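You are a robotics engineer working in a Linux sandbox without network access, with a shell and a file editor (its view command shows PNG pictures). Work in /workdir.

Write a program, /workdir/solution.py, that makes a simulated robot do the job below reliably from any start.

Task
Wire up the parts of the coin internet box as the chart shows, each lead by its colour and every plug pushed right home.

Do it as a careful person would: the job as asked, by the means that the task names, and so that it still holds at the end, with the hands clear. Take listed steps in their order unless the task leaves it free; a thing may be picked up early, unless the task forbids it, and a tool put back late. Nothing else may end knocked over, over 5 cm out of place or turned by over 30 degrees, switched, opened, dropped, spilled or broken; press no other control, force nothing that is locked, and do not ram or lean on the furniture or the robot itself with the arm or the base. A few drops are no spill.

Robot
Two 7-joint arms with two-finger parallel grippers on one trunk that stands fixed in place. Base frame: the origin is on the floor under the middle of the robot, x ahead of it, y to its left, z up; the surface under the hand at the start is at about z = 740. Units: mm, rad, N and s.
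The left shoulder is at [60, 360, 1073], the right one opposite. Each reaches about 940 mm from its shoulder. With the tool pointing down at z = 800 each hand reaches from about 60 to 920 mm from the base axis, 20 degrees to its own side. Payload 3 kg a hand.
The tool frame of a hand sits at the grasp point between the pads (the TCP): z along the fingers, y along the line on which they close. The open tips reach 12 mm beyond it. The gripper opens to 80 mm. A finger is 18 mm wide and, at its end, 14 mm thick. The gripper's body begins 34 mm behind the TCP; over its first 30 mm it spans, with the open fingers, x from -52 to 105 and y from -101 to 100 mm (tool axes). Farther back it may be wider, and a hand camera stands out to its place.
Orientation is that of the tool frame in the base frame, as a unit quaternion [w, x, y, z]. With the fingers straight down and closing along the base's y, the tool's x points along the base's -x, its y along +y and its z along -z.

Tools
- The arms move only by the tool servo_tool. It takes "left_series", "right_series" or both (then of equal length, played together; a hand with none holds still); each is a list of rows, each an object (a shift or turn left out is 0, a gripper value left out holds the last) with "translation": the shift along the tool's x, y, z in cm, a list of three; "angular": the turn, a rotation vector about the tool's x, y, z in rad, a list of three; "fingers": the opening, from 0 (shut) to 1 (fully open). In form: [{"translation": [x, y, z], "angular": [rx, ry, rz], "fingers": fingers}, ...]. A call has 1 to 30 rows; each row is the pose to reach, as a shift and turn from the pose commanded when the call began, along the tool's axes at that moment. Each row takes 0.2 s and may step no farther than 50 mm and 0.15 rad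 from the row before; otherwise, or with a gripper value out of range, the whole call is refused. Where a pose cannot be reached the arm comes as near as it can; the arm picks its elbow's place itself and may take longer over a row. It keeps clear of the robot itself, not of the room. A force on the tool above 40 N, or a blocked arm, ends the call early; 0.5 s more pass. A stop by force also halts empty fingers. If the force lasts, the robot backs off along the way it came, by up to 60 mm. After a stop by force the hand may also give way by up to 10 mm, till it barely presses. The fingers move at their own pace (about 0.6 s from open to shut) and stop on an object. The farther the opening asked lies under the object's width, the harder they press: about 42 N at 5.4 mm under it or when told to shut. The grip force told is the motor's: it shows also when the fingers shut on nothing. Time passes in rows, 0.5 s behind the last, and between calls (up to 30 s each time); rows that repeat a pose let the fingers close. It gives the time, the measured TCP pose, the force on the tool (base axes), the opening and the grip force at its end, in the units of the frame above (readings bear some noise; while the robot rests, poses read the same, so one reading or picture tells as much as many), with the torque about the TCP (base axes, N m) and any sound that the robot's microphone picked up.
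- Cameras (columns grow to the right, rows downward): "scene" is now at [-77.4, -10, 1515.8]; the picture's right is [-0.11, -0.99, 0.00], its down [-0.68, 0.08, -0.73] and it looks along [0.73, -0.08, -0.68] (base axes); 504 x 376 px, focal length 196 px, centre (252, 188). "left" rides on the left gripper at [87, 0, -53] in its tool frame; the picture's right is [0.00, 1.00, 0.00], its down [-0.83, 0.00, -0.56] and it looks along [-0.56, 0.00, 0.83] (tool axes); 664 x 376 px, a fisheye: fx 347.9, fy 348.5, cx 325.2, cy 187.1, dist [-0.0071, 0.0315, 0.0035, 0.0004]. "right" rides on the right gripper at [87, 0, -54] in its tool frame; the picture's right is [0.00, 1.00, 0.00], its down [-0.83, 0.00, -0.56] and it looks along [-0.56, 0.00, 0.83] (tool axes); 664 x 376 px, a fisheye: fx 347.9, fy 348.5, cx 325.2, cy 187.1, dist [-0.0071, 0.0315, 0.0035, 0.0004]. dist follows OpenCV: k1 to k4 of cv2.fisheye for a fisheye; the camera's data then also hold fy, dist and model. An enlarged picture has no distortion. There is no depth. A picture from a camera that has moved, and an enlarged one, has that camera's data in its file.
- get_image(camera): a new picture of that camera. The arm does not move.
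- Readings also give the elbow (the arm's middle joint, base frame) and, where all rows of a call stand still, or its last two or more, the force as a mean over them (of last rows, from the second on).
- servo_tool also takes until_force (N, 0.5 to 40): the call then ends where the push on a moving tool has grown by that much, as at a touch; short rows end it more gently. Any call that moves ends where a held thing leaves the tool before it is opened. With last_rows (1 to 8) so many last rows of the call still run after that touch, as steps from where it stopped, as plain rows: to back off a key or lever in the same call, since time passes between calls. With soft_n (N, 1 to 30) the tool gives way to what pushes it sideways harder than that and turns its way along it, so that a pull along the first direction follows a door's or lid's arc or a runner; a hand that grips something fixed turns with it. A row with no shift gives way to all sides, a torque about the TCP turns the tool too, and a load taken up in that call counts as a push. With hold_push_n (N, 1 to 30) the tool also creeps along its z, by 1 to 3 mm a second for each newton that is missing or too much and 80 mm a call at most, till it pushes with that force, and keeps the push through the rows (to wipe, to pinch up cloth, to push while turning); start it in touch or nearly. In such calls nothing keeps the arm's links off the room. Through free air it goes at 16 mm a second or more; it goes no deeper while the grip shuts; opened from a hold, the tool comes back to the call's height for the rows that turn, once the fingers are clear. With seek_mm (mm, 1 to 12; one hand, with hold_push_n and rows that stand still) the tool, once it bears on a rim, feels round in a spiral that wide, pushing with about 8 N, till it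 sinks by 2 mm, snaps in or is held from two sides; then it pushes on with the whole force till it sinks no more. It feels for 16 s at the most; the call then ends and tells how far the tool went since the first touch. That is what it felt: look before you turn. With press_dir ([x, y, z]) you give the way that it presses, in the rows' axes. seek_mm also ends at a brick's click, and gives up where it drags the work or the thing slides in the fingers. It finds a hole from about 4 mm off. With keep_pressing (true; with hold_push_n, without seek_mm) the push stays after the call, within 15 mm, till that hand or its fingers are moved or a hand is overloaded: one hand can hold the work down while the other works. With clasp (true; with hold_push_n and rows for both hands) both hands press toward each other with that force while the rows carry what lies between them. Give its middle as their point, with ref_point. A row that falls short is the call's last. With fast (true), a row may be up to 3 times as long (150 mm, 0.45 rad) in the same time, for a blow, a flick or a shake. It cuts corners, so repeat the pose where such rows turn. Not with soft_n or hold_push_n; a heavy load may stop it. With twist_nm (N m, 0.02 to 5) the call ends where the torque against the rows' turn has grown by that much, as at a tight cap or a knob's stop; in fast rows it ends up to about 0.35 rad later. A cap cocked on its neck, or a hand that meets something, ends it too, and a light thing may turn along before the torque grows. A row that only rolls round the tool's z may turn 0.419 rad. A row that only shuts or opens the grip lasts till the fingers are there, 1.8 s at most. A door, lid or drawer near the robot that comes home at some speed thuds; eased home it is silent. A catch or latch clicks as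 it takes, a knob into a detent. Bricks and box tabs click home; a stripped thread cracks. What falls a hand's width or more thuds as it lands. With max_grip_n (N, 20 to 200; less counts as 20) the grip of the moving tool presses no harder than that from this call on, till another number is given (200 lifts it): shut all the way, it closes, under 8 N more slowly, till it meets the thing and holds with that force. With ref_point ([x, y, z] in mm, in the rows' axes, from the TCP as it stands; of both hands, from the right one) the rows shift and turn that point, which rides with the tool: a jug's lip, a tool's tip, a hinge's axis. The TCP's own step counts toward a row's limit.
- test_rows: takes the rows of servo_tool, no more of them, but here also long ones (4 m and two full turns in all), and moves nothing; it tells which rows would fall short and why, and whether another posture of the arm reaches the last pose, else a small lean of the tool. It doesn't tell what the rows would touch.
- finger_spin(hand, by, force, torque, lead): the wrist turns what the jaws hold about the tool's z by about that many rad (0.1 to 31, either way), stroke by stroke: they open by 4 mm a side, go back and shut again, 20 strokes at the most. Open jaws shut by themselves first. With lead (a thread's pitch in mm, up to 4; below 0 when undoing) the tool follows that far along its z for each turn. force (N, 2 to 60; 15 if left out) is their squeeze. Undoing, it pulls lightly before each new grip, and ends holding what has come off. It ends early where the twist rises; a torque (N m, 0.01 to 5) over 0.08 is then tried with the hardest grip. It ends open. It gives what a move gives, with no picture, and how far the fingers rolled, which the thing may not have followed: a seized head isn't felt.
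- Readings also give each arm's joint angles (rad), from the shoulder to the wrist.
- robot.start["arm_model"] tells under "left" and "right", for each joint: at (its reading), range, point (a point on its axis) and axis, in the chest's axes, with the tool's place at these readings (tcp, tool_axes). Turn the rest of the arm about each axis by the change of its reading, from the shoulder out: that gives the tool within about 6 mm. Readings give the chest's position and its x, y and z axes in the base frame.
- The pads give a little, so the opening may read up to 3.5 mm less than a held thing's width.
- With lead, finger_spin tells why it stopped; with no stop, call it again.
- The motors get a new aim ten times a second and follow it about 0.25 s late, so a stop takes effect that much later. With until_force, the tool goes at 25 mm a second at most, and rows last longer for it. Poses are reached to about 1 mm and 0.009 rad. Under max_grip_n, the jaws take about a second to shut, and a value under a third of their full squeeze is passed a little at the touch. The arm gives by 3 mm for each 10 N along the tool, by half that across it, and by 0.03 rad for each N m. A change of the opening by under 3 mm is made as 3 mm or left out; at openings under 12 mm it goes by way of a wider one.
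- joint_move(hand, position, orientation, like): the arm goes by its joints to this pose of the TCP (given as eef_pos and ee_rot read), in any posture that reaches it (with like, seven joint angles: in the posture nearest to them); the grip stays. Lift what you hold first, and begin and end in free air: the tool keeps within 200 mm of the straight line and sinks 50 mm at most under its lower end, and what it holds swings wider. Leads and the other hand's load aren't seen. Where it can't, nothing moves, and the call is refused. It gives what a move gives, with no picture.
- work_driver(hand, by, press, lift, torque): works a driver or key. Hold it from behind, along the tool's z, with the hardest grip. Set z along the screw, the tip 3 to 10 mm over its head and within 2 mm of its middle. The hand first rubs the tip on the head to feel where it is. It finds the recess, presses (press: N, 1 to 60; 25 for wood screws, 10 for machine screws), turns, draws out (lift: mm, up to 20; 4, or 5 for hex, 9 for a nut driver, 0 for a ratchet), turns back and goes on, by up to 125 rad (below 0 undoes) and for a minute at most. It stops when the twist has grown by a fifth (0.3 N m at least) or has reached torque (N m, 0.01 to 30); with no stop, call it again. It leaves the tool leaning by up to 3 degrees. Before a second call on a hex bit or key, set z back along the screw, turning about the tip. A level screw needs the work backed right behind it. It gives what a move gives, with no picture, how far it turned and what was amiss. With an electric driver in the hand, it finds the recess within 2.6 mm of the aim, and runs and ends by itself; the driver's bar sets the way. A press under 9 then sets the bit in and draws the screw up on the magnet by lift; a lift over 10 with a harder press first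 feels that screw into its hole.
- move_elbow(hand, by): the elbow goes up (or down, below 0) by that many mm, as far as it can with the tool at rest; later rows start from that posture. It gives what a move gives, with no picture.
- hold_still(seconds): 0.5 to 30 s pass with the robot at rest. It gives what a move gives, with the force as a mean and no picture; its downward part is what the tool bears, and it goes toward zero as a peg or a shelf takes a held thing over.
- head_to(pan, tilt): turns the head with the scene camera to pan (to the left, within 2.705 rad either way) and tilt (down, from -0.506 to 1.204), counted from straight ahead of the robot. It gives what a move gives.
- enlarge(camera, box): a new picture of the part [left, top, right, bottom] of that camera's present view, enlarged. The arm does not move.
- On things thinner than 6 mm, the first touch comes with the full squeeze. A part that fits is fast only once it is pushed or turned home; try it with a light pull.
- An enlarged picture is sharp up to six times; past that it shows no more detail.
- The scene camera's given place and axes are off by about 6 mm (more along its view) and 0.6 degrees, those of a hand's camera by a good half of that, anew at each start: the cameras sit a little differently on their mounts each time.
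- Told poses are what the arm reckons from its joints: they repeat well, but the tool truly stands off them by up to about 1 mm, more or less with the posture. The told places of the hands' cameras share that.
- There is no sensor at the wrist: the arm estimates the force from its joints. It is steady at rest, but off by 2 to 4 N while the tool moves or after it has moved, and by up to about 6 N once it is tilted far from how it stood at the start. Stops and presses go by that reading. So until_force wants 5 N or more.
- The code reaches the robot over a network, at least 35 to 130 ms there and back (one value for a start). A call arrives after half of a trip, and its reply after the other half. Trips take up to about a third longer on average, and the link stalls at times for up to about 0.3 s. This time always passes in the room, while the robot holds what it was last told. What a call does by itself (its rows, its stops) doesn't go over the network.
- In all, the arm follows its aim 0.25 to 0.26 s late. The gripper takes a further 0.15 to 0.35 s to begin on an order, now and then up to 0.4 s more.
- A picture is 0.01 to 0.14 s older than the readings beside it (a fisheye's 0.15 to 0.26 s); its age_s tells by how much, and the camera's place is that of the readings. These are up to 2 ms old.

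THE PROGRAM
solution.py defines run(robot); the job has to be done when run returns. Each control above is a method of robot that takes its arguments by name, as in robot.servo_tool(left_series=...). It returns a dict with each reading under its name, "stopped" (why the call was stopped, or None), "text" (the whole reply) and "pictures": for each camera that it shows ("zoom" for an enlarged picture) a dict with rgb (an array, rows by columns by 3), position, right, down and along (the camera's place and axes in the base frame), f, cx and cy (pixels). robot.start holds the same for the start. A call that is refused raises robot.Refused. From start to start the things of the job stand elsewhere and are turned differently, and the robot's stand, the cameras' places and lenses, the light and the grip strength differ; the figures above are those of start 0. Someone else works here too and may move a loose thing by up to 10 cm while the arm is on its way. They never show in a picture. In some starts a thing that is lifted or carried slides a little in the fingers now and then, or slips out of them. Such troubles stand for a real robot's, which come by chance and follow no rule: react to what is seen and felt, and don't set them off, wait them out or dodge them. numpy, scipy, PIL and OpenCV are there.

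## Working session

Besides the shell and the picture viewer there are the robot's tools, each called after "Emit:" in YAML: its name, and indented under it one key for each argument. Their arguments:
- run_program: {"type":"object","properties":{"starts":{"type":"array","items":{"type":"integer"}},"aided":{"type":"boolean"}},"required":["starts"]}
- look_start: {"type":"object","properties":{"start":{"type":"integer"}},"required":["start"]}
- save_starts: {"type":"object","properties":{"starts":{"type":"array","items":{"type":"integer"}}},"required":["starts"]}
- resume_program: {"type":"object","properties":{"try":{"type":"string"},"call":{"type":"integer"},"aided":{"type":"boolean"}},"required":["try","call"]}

Start 0 reads:
clock: 0.0
left_eef_pos: [525.7, 158.5, 1031.8]
left_ee_rot: [0.0, 0.0, 1.0, 0.0]
left_contact_force: [0.0, 0.0, 0.0]
left_ft_torque: [0.0, 0.0, 0.0]
left_opening: 80.0
left_gripper_force: 0.1
left_joint angles: [0.33, -0.075, 0.079, 2.264, 0.007, 0.953, 0.403]
left_elbow: [113.0, 335.0, 1394.0]
right_eef_pos: [562.9, -302.3, 1041.5]
right_ee_rot: [0.0, 0.0, 1.0, 0.0]
right_contact_force: [0.0, 0.0, 0.0]
right_ft_torque: [0.0, 0.0, 0.0]
right_opening: 80.0
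right_gripper_force: 0.0
right_joint angles: [0.072, -0.089, 0.042, 2.255, 0.005, 0.977, 0.11]
right_elbow: [114.1, -352.9, 1395.1]
chest position: [-0.3, -0.1, 1073.0]
chest axes: [[1.0, 0.0, 0.0], [0.0, 1.0, 0.0], [0.0, 0.0, 1.0]]
head pan, tilt: [-0.115, 0.75]
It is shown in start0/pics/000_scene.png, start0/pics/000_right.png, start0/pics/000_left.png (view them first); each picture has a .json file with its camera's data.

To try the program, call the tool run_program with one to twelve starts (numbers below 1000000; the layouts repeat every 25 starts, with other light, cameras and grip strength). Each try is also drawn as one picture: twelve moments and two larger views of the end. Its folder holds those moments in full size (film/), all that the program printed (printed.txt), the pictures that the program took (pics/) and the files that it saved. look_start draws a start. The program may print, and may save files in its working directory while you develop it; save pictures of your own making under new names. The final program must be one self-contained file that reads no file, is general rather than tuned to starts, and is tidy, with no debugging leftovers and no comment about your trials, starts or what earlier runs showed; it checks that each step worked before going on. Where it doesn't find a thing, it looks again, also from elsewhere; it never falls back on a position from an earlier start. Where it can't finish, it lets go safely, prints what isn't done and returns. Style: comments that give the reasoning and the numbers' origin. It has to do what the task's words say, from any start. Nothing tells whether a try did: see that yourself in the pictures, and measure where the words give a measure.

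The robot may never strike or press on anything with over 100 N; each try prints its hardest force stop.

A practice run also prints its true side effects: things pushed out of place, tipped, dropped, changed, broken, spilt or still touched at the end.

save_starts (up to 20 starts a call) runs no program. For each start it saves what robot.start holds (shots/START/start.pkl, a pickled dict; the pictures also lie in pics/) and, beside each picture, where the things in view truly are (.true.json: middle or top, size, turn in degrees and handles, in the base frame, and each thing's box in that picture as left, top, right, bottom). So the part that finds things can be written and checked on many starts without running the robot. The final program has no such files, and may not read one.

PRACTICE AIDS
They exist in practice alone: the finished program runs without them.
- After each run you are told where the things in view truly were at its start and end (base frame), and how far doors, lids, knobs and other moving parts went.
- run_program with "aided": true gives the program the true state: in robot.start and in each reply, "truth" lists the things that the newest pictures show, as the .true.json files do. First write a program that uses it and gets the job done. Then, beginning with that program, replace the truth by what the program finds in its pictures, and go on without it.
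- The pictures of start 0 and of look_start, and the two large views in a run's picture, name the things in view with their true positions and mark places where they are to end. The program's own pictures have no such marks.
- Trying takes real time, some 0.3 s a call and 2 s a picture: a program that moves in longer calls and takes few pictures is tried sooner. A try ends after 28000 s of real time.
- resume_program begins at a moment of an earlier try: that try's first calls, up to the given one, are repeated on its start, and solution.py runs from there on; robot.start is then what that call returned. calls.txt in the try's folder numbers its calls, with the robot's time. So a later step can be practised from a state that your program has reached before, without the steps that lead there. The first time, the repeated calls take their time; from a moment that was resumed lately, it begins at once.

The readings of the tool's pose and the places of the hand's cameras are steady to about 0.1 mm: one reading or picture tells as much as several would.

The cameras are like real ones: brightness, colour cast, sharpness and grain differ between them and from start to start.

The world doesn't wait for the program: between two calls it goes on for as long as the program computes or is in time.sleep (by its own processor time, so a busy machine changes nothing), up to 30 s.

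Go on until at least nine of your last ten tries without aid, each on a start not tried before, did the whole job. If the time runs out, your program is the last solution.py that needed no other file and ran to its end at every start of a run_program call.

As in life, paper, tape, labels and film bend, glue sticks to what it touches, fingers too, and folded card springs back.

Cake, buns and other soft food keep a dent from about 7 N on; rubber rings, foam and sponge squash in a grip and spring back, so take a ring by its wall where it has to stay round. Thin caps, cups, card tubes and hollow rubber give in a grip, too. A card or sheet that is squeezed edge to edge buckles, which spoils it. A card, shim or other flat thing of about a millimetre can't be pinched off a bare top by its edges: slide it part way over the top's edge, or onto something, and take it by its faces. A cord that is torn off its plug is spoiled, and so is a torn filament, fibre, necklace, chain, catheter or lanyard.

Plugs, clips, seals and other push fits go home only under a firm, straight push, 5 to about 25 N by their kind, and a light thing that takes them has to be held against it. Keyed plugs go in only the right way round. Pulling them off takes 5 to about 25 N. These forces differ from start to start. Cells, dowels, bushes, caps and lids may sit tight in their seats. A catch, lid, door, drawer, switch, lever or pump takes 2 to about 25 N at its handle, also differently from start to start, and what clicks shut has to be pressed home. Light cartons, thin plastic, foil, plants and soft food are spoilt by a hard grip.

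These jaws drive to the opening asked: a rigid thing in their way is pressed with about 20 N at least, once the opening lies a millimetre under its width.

```bash
cd /workdir; ls -laR . | head -50; cat start0/pics/*.json; nproc; free -g; python3 --version
```

```text
.:
total 16
drwxr-xr-x  4 agent agent 4096 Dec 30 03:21 .
drwxr-xr-x 22 root  root  4096 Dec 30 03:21 ..
drwxr-xr-x  2 agent agent 4096 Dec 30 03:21 pics
drwxr-xr-x  3 agent agent 4096 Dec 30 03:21 start0

./pics:
total 8
drwxr-xr-x 2 agent agent 4096 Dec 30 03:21 .
drwxr-xr-x 4 agent agent 4096 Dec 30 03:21 ..

./start0:
total 12
drwxr-xr-x 3 agent agent 4096 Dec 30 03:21 .
drwxr-xr-x 4 agent agent 4096 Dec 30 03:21 ..
drwxr-xr-x 2 agent agent 4096 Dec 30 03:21 pics

./start0/pics:
total 984
drwxr-xr-x 2 agent agent   4096 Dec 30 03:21 .
drwxr-xr-x 3 agent agent   4096 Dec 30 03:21 ..
-rw-r--r-- 1 agent agent    267 Jan  1  1970 000_left.json
-rw-r--r-- 1 agent agent 315368 Jan  1  1970 000_left.png
-rw-r--r-- 1 agent agent    269 Jan  1  1970 000_right.json
-rw-r--r-- 1 agent agent 398218 Jan  1  1970 000_right.png
-rw-r--r-- 1 agent agent    197 Jan  1  1970 000_scene.json
-rw-r--r-- 1 agent agent 268315 Jan  1  1970 000_scene.png
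{"position": [438.1, 159.6, 1084.4], "right": [-0.001, 1.0, 0.0006], "down": [0.8267, 0.0005, 0.5627], "along": [0.5627, 0.001, -0.8267], "f": 347.9, "cx": 325.2, "cy": 187.1, "fy": 348.5, "dist": [-0.0071, 0.0315, 0.0035, 0.0004], "model": "fisheye", "age_s": 0.175}{"position": [476.8, -300.9, 1094.8], "right": [-0.0009, 1.0, 0.0006], "down": [0.8267, 0.0004, 0.5628], "along": [0.5628, 0.001, -0.8267], "f": 347.9, "cx": 325.2, "cy": 187.1, "fy": 348.5, "dist": [-0.0071, 0.0315, 0.0035, 0.0004], "model": "fisheye", "age_s": 0.222}{"position": [-77.4, -10.0, 1515.8], "right": [-0.1141, -0.9935, 0.0], "down": [-0.6779, 0.0778, -0.7311], "along": [0.7263, -0.0834, -0.6823], "f": 196.5, "cx": 252.0, "cy": 188.0, "age_s": 0.026}2
               total        used        free      shared  buff/cache   available
Mem:               3           0           3           0           0           3
Swap:              0           0           0
Python 3.13.15
```

View /workdir/start0/pics/000_scene.png

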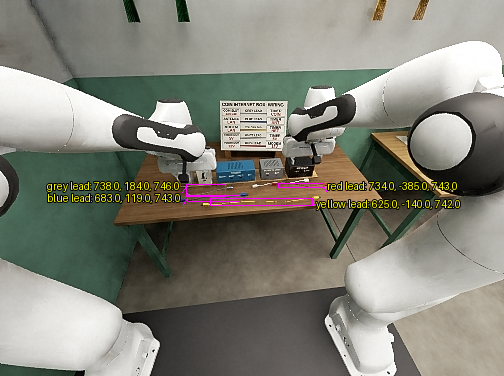

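View /workdir/start0/pics/000_right.png

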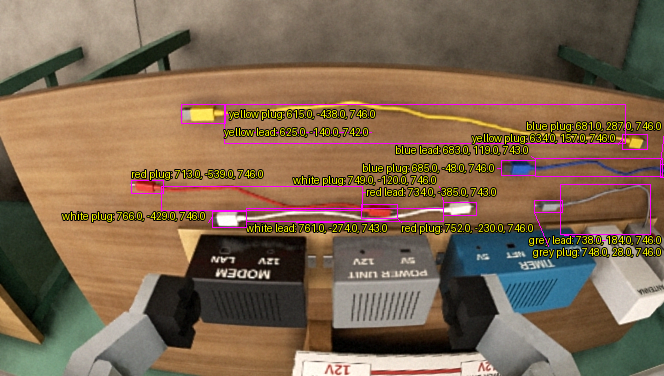

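View /workdir/start0/pics/000_left.png

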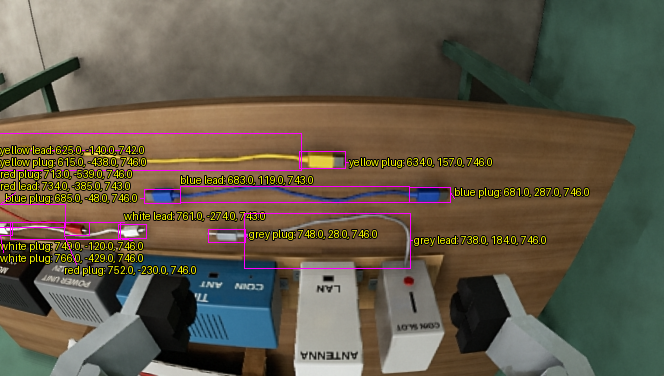

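Emit:
save_starts:
  starts: [0,1,2,3,4,5,6,7,8,9,10,11,12,13,14,15,16,17,18,19]

```text
shots/0: start.pkl, pics/000_scene.true.json, pics/000_right.true.json, pics/000_left.true.json
shots/1: start.pkl, pics/000_scene.true.json, pics/000_right.true.json, pics/000_left.true.json
shots/2: start.pkl, pics/000_scene.true.json, pics/000_right.true.json, pics/000_left.true.json
shots/3: start.pkl, pics/000_scene.true.json, pics/000_right.true.json, pics/000_left.true.json
shots/4: start.pkl, pics/000_scene.true.json, pics/000_right.true.json, pics/000_left.true.json
shots/5: start.pkl, pics/000_scene.true.json, pics/000_right.true.json, pics/000_left.true.json
shots/6: start.pkl, pics/000_scene.true.json, pics/000_right.true.json, pics/000_left.true.json
shots/7: start.pkl, pics/000_scene.true.json, pics/000_right.true.json, pics/000_left.true.json
shots/8: start.pkl, pics/000_scene.true.json, pics/000_right.true.json, pics/000_left.true.json
shots/9: start.pkl, pics/000_scene.true.json, pics/000_right.true.json, pics/000_left.true.json
shots/10: start.pkl, pics/000_scene.true.json, pics/000_right.true.json, pics/000_left.true.json
shots/11: start.pkl, pics/000_scene.true.json, pics/000_right.true.json, pics/000_left.true.json
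shots/12: start.pkl, pics/000_scene.true.json, pics/000_right.true.json, pics/000_left.true.json
shots/13: start.pkl, pics/000_scene.true.json, pics/000_right.true.json, pics/000_left.true.json
shots/14: start.pkl, pics/000_scene.true.json, pics/000_right.true.json, pics/000_left.true.json
shots/15: start.pkl, pics/000_scene.true.json, pics/000_right.true.json, pics/000_left.true.json
shots/16: start.pkl, pics/000_scene.true.json, pics/000_right.true.json, pics/000_left.true.json
shots/17: start.pkl, pics/000_scene.true.json, pics/000_right.true.json, pics/000_left.true.json
shots/18: start.pkl, pics/000_scene.true.json, pics/000_right.true.json, pics/000_left.true.json
shots/19: start.pkl, pics/000_scene.true.json, pics/000_right.true.json, pics/000_left.true.json
```

Emit:
look_start:
  start: 1

```text
clock: 0.0
left_eef_pos: [640.5, 122.2, 1102.6]
left_ee_rot: [0.0, 0.0, 1.0, 0.0]
left_contact_force: [0.0, 0.0, 0.0]
left_ft_torque: [0.0, 0.0, 0.0]
left_opening: 80.2
left_gripper_force: 0.1
left_joint angles: [0.312, 0.223, 0.086, 1.696, -0.019, 1.223, 0.401]
left_elbow: [201.0, 307.0, 1362.9]
right_eef_pos: [609.8, -324.9, 1122.9]
right_ee_rot: [0.0, 0.0, 1.0, 0.0]
right_contact_force: [0.0, 0.0, 0.0]
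right_ft_torque: [0.0, 0.0, 0.0]
right_opening: 80.2
right_gripper_force: 0.0
right_joint angles: [0.065, -0.024, 0.0, 1.962, 0.0, 1.204, 0.063]
right_elbow: [135.1, -355.1, 1390.9]
chest position: [-0.2, -0.0, 1073.0]
chest axes: [[1.0, 0.0, 0.0], [0.0, 1.0, 0.0], [0.0, 0.0, 1.0]]
head pan, tilt: [-0.419, 0.588]
pictures: runs/002_start1/pics/000_scene.png, runs/002_start1/pics/000_right.png, runs/002_start1/pics/000_left.png
```

Emit:
save_starts:
  starts: [20,21,22,23,24,25,26,27,28,29]

```text
shots/20: start.pkl, pics/000_scene.true.json, pics/000_right.true.json, pics/000_left.true.json
shots/21: start.pkl, pics/000_scene.true.json, pics/000_right.true.json, pics/000_left.true.json
shots/22: start.pkl, pics/000_scene.true.json, pics/000_right.true.json, pics/000_left.true.json
shots/23: start.pkl, pics/000_scene.true.json, pics/000_right.true.json, pics/000_left.true.json
shots/24: start.pkl, pics/000_scene.true.json, pics/000_right.true.json, pics/000_left.true.json
shots/25: start.pkl, pics/000_scene.true.json, pics/000_right.true.json, pics/000_left.true.json
shots/26: start.pkl, pics/000_scene.true.json, pics/000_right.true.json, pics/000_left.true.json
shots/27: start.pkl, pics/000_scene.true.json, pics/000_right.true.json, pics/000_left.true.json
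shots/28: start.pkl, pics/000_scene.true.json, pics/000_right.true.json, pics/000_left.true.json
shots/29: start.pkl, pics/000_scene.true.json, pics/000_right.true.json, pics/000_left.true.json
```

```bash
cd /workdir; ls shots/0 shots/0/pics; cat shots/0/pics/*.true.json; python3 -c "
import pickle
d=pickle.load(open('shots/0/start.pkl','rb'))
for k,v in d.items():
    if k=='pictures':
        for c,p in v.items(): print(c,{a:(b if a!='rgb' else b.shape) for a,b in p.items()})
    else: print(k,':',v)
"; pip list 2>/dev/null
```

```text
shots/0:
pics
start.pkl

shots/0/pics:
000_left.json
000_left.png
000_left.true.json
000_right.json
000_right.png
000_right.true.json
000_scene.json
000_scene.png
000_scene.true.json
{"time_s": 0.0, "things": [{"name": "blue lead", "centre": [683.0, 119.0, 743.0], "corners": [[682.0, 263.0, 746.0], [682.0, 263.0, 746.0], [685.0, -25.0, 746.0], [685.0, -25.0, 746.0]], "top_z": 746.0, "box": [180, 186, 409, 202]}, {"name": "blue plug", "centre": [681.0, 287.0, 746.0], "size": [15.0, 13.0, 51.0], "yaw": 1.0, "tilt": 90, "foot_top_z": [740.0, 753.0], "box": [409, 187, 450, 202]}, {"name": "blue plug", "centre": [685.0, -48.0, 746.0], "size": [15.0, 13.0, 51.0], "yaw": -179.0, "tilt": 90, "foot_top_z": [740.0, 753.0], "box": [144, 189, 180, 203]}, {"name": "yellow lead", "centre": [625.0, -140.0, 742.0], "corners": [[634.0, 133.0, 746.0], [616.0, -414.0, 746.0], [616.0, -414.0, 746.0], [634.0, 133.0, 746.0]], "top_z": 746.0, "box": [-30, 133, 301, 170]}, {"name": "yellow plug", "centre": [634.0, 157.0, 746.0], "size": [15.0, 13.0, 51.0], "yaw": -2.0, "tilt": 90, "foot_top_z": [740.0, 753.0], "box": [299, 151, 345, 168]}, {"name": "yellow plug", "centre": [615.0, -438.0, 746.0], "size": [15.0, 13.0, 51.0], "yaw": 178.0, "tilt": 90, "foot_top_z":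 [740.0, 753.0], "box": [-48, 151, -28, 163]}, {"name": "white lead", "centre": [761.0, -274.0, 743.0], "corners": [[753.0, -141.0, 746.0], [753.0, -141.0, 746.0], [765.0, -408.0, 746.0], [765.0, -408.0, 746.0]], "top_z": 746.0, "box": [10, 222, 120, 239]}, {"name": "white plug", "centre": [749.0, -120.0, 746.0], "size": [12.0, 12.0, 48.0], "yaw": 9.0, "tilt": 90, "foot_top_z": [740.0, 752.0], "box": [118, 224, 146, 238]}, {"name": "white plug", "centre": [766.0, -429.0, 746.0], "size": [17.0, 12.0, 47.0], "yaw": -177.0, "tilt": 90, "foot_top_z": [740.0, 752.0], "box": [-5, 222, 12, 235]}, {"name": "red lead", "centre": [734.0, -385.0, 743.0], "corners": [[750.0, -252.0, 746.0], [716.0, -518.0, 746.0], [716.0, -518.0, 746.0], [750.0, -252.0, 746.0]], "top_z": 746.0, "box": [-35, 204, 65, 227]}, {"name": "red plug", "centre": [752.0, -230.0, 746.0], "size": [12.0, 12.0, 48.0], "yaw": -6.0, "tilt": 90, "foot_top_z": [740.0, 752.0], "box": [64, 222, 89, 235]}, {"name": "red plug", "centre": [713.0, -539.0, 746.0], "size": [12.0, 12.0, 48.0], "yaw": 172.0, "tilt": 90, "foot_top_z": [740.0, 752.0], "box": [-49, 199, -34, 209]}, {"name": "grey lead", "centre": [738.0, 184.0, 746.0], "corners": [[735.0, 266.0, 744.0], [748.0, 52.0, 746.0], [748.0, 52.0, 746.0], [792.0, 270.0, 764.0]], "top_z": 765.0, "box": [244, 213, 410, 268]}, {"name": "grey plug", "centre": [748.0, 28.0, 746.0], "size": [12.0, 12.0, 52.0], "yaw": 180.0, "tilt": 90, "foot_top_z": [740.0, 752.0], "box": [208, 229, 245, 242]}]}{"time_s": 0.0, "things": [{"name": "blue lead", "centre": [683.0, 119.0, 743.0], "corners": [[682.0, 263.0, 746.0], [682.0, 263.0, 746.0], [685.0, -25.0, 746.0], [685.0, -25.0, 746.0]], "top_z": 746.0, "box": [535, 158, 662, 176]}, {"name": "blue plug", "centre": [681.0, 287.0, 746.0],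 "size": [15.0, 13.0, 51.0], "yaw": 1.0, "tilt": 90, "foot_top_z": [740.0, 753.0], "box": [660, 164, 680, 177]}, {"name": "blue plug", "centre": [685.0, -48.0, 746.0], "size": [15.0, 13.0, 51.0], "yaw": -179.0, "tilt": 90, "foot_top_z": [740.0, 753.0], "box": [501, 160, 535, 175]}, {"name": "yellow lead", "centre": [625.0, -140.0, 742.0], "corners": [[634.0, 133.0, 746.0], [616.0, -414.0, 746.0], [616.0, -414.0, 746.0], [634.0, 133.0, 746.0]], "top_z": 746.0, "box": [224, 104, 625, 143]}, {"name": "yellow plug", "centre": [634.0, 157.0, 746.0], "size": [15.0, 13.0, 51.0], "yaw": -2.0, "tilt": 90, "foot_top_z": [740.0, 753.0], "box": [622, 134, 647, 149]}, {"name": "yellow plug", "centre": [615.0, -438.0, 746.0], "size": [15.0, 13.0, 51.0], "yaw": 178.0, "tilt": 90, "foot_top_z": [740.0, 753.0], "box": [181, 104, 225, 123]}, {"name": "white lead", "centre": [761.0, -274.0, 743.0], "corners": [[753.0, -141.0, 746.0], [753.0, -141.0, 746.0], [765.0, -408.0, 746.0], [765.0, -408.0, 746.0]], "top_z": 746.0, "box": [246, 208, 443, 221]}, {"name": "white plug", "centre": [749.0, -120.0, 746.0], "size": [12.0, 12.0, 48.0], "yaw": 9.0, "tilt": 90, "foot_top_z": [740.0, 752.0], "box": [443, 202, 476, 215]}, {"name": "white plug", "centre": [766.0, -429.0, 746.0], "size": [17.0, 12.0, 47.0], "yaw": -177.0, "tilt": 90, "foot_top_z": [740.0, 752.0], "box": [212, 211, 246, 227]}, {"name": "red lead", "centre": [734.0, -385.0, 743.0], "corners": [[750.0, -252.0, 746.0], [716.0, -518.0, 746.0], [716.0, -518.0, 746.0], [750.0, -252.0, 746.0]], "top_z": 746.0, "box": [161, 186, 362, 210]}, {"name": "red plug", "centre": [752.0, -230.0, 746.0], "size": [12.0, 12.0, 48.0], "yaw": -6.0, "tilt": 90, "foot_top_z": [740.0, 752.0], "box": [361, 204, 397, 218]}, {"name": "red plug", "centre": [713.0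, -539.0, 746.0], "size": [12.0, 12.0, 48.0], "yaw": 172.0, "tilt": 90, "foot_top_z": [740.0, 752.0], "box": [131, 180, 163, 193]}, {"name": "grey lead", "centre": [738.0, 184.0, 746.0], "corners": [[735.0, 266.0, 744.0], [748.0, 52.0, 746.0], [748.0, 52.0, 746.0], [792.0, 270.0, 764.0]], "top_z": 765.0, "box": [560, 184, 650, 234]}, {"name": "grey plug", "centre": [748.0, 28.0, 746.0], "size": [12.0, 12.0, 52.0], "yaw": 180.0, "tilt": 90, "foot_top_z": [740.0, 752.0], "box": [534, 200, 562, 212]}]}{"time_s": 0.0, "things": [{"name": "blue lead", "centre": [683.0, 119.0, 743.0], "corners": [[682.0, 263.0, 746.0], [682.0, 263.0, 746.0], [685.0, -25.0, 746.0], [685.0, -25.0, 746.0]], "top_z": 746.0, "box": [187, 195, 239, 201]}, {"name": "blue plug", "centre": [681.0, 287.0, 746.0], "size": [15.0, 13.0, 51.0], "yaw": 1.0, "tilt": 90, "foot_top_z": [740.0, 753.0]}, {"name": "blue plug", "centre": [685.0, -48.0, 746.0], "size": [15.0, 13.0, 51.0], "yaw": -179.0, "tilt": 90, "foot_top_z": [740.0, 753.0]}, {"name": "yellow lead", "centre": [625.0, -140.0, 742.0], "corners": [[634.0, 133.0, 746.0], [616.0, -414.0, 746.0], [616.0, -414.0, 746.0], [634.0, 133.0, 746.0]], "top_z": 746.0, "box": [210, 198, 312, 205]}, {"name": "yellow plug", "centre": [634.0, 157.0, 746.0], "size": [15.0, 13.0, 51.0], "yaw": -2.0, "tilt": 90, "foot_top_z": [740.0, 753.0]}, {"name": "yellow plug", "centre": [615.0, -438.0, 746.0], "size": [15.0, 13.0, 51.0], "yaw": 178.0, "tilt": 90, "foot_top_z": [740.0, 753.0]}, {"name": "white lead", "centre": [761.0, -274.0, 743.0], "corners": [[753.0, -141.0, 746.0], [753.0, -141.0, 746.0], [765.0, -408.0, 746.0], [765.0, -408.0, 746.0]], "top_z": 746.0}, {"name": "white plug", "centre": [749.0, -120.0, 746.0], "size": [12.0, 12.0, 48.0], "yaw": 9.0, "tilt": 90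, "foot_top_z": [740.0, 752.0]}, {"name": "white plug", "centre": [766.0, -429.0, 746.0], "size": [17.0, 12.0, 47.0], "yaw": -177.0, "tilt": 90, "foot_top_z": [740.0, 752.0]}, {"name": "red lead", "centre": [734.0, -385.0, 743.0], "corners": [[750.0, -252.0, 746.0], [716.0, -518.0, 746.0], [716.0, -518.0, 746.0], [750.0, -252.0, 746.0]], "top_z": 746.0, "box": [278, 183, 323, 187]}, {"name": "red plug", "centre": [752.0, -230.0, 746.0], "size": [12.0, 12.0, 48.0], "yaw": -6.0, "tilt": 90, "foot_top_z": [740.0, 752.0]}, {"name": "red plug", "centre": [713.0, -539.0, 746.0], "size": [12.0, 12.0, 48.0], "yaw": 172.0, "tilt": 90, "foot_top_z": [740.0, 752.0]}, {"name": "grey lead", "centre": [738.0, 184.0, 746.0], "corners": [[735.0, 266.0, 744.0], [748.0, 52.0, 746.0], [748.0, 52.0, 746.0], [792.0, 270.0, 764.0]], "top_z": 765.0, "box": [186, 184, 225, 196]}, {"name": "grey plug", "centre": [748.0, 28.0, 746.0], "size": [12.0, 12.0, 52.0], "yaw": 180.0, "tilt": 90, "foot_top_z": [740.0, 752.0]}]}stopped : None
text : clock: 0.0
left_eef_pos: [525.7, 158.5, 1031.8]
left_ee_rot: [0.0, 0.0, 1.0, 0.0]
left_contact_force: [0.0, 0.0, 0.0]
left_ft_torque: [0.0, 0.0, 0.0]
left_opening: 80.0
left_gripper_force: 0.1
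left_joint angles: [0.33, -0.075, 0.079, 2.264, 0.007, 0.953, 0.403]
left_elbow: [113.0, 335.0, 1394.0]
right_eef_pos: [562.9, -302.3, 1041.5]
right_ee_rot: [0.0, 0.0, 1.0, 0.0]
right_contact_force: [0.0, 0.0, 0.0]
right_ft_torque: [0.0, 0.0, 0.0]
right_opening: 80.0
right_gripper_force: 0.0
right_joint angles: [0.072, -0.089, 0.042, 2.255, 0.005, 0.977, 0.11]
right_elbow: [114.1, -352.9, 1395.1]
chest position: [-0.3, -0.1, 1073.0]
chest axes: [[1.0, 0.0, 0.0], [0.0, 1.0, 0.0], [0.0, 0.0, 1.0]]
head pan, tilt: [-0.115, 0.75]
clock : 0.0
left_eef_pos : [525.7, 158.5, 1031.8]
left_ee_rot : [0.0, 0.0, 1.0, 0.0]
left_contact_force : [0.0, 0.0, 0.0]
left_ft_torque : [0.0, 0.0, 0.0]
left_opening : 80.0
left_gripper_force : 0.1
left_joint angles : [0.33, -0.075, 0.079, 2.264, 0.007, 0.953, 0.403]
left_elbow : [113.0, 335.0, 1394.0]
right_eef_pos : [562.9, -302.3, 1041.5]
right_ee_rot : [0.0, 0.0, 1.0, 0.0]
right_contact_force : [0.0, 0.0, 0.0]
right_ft_torque : [0.0, 0.0, 0.0]
right_opening : 80.0
right_gripper_force : 0.0
right_joint angles : [0.072, -0.089, 0.042, 2.255, 0.005, 0.977, 0.11]
right_elbow : [114.1, -352.9, 1395.1]
chest position : [-0.3, -0.1, 1073.0]
chest axes : [[1.0, 0.0, 0.0], [0.0, 1.0, 0.0], [0.0, 0.0, 1.0]]
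head pan, tilt : [-0.115, 0.75]
scene {'position': array([ -77.4,  -10. , 1515.8]), 'right': array([-0.1141, -0.9935,  0.    ]), 'down': array([-0.6779,  0.0778, -0.7311]), 'along': array([ 0.7263, -0.0834, -0.6823]), 'f': 196.5, 'cx': 252.0, 'cy': 188.0, 'age_s': 0.026, 'rgb': (376, 504, 3)}
right {'position': array([ 476.8, -300.9, 1094.8]), 'right': array([-9.e-04,  1.e+00,  6.e-04]), 'down': array([8.267e-01, 4.000e-04, 5.628e-01]), 'along': array([ 0.5628,  0.001 , -0.8267]), 'f': 347.9, 'cx': 325.2, 'cy': 187.1, 'fy': 348.5, 'dist': array([-0.0071,  0.0315,  0.0035,  0.0004]), 'model': 'fisheye', 'age_s': 0.222, 'rgb': (376, 664, 3)}
left {'position': array([ 438.1,  159.6, 1084.4]), 'right': array([-1.e-03,  1.e+00,  6.e-04]), 'down': array([8.267e-01, 5.000e-04, 5.627e-01]), 'along': array([ 0.5627,  0.001 , -0.8267]), 'f': 347.9, 'cx': 325.2, 'cy': 187.1, 'fy': 348.5, 'dist': array([-0.0071,  0.0315,  0.0035,  0.0004]), 'model': 'fisheye', 'age_s': 0.175, 'rgb': (376, 664, 3)}
arm_model : {'left': {'at': [0.32934, -0.0747, 0.07784, 2.26369, 0.00716, 0.9526, 0.40282], 'range': [[-2.86234, 2.86234], [-1.72788, 1.72788], [-2.86234, 2.86234], [0.10472, 3.03687], [-2.86234, 2.86234], [-0.57596, 3.12414], [-3.64774, 2.07694]], 'point': [[60.0, 360.0, 0.0], [60.0, 360.0, 0.0], [37.7, 367.6, 315.1], [113.2, 335.0, 321.3], [444.8, 193.1, 165.8], [444.8, 193.1, 165.8], [525.7, 158.6, 58.8]], 'axis': [[0.0, 0.0, -1.0], [0.3234, 0.9463, 0.0], [0.0707, -0.0241, -0.9972], [0.3958, 0.9183, 0.0058], [-0.7496, 0.3194, 0.5798], [0.392, 0.9199, 0.0], [0.0003, -0.0002, 1.0]], 'slides': [False, False, False, False, False, False, False], 'tcp': [525.7, 158.6, -41.2], 'tool_axes': [[-1.0, 0.0, 0.0003], [0.0, 1.0, 0.0002], [-0.0003, 0.0002, -1.0]]}, 'right': {'at': [0.07121, -0.08936,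 0.04206, 2.25409, 0.00454, 0.97704, 0.11065], 'range': [[-2.86234, 2.86234], [-1.72788, 1.72788], [-2.86234, 2.86234], [0.10472, 3.03687], [-2.86234, 2.86234], [-0.57596, 3.12414], [-3.64774, 2.07694]], 'point': [[60.0, -360.0, 0.0], [60.0, -360.0, 0.0], [31.9, -362.0, 314.7], [113.5, -352.7, 322.1], [475.6, -312.1, 175.5], [475.6, -312.1, 175.5], [563.1, -302.4, 68.5]], 'axis': [[0.0, 0.0, 1.0], [-0.0711, 0.9975, 0.0], [-0.089, -0.0063, 0.996], [-0.1128, 0.9936, -0.0038], [0.8236, 0.0914, -0.5597], [-0.1103, 0.9939, 0.0], [-0.0003, 0.0, -1.0]], 'slides': [False, False, False, False, False, False, False], 'tcp': [563.0, -302.4, -31.5], 'tool_axes': [[-1.0, 0.0002, 0.0003], [0.0002, 1.0, 0.0], [-0.0003, 0.0, -1.0]]}}
```

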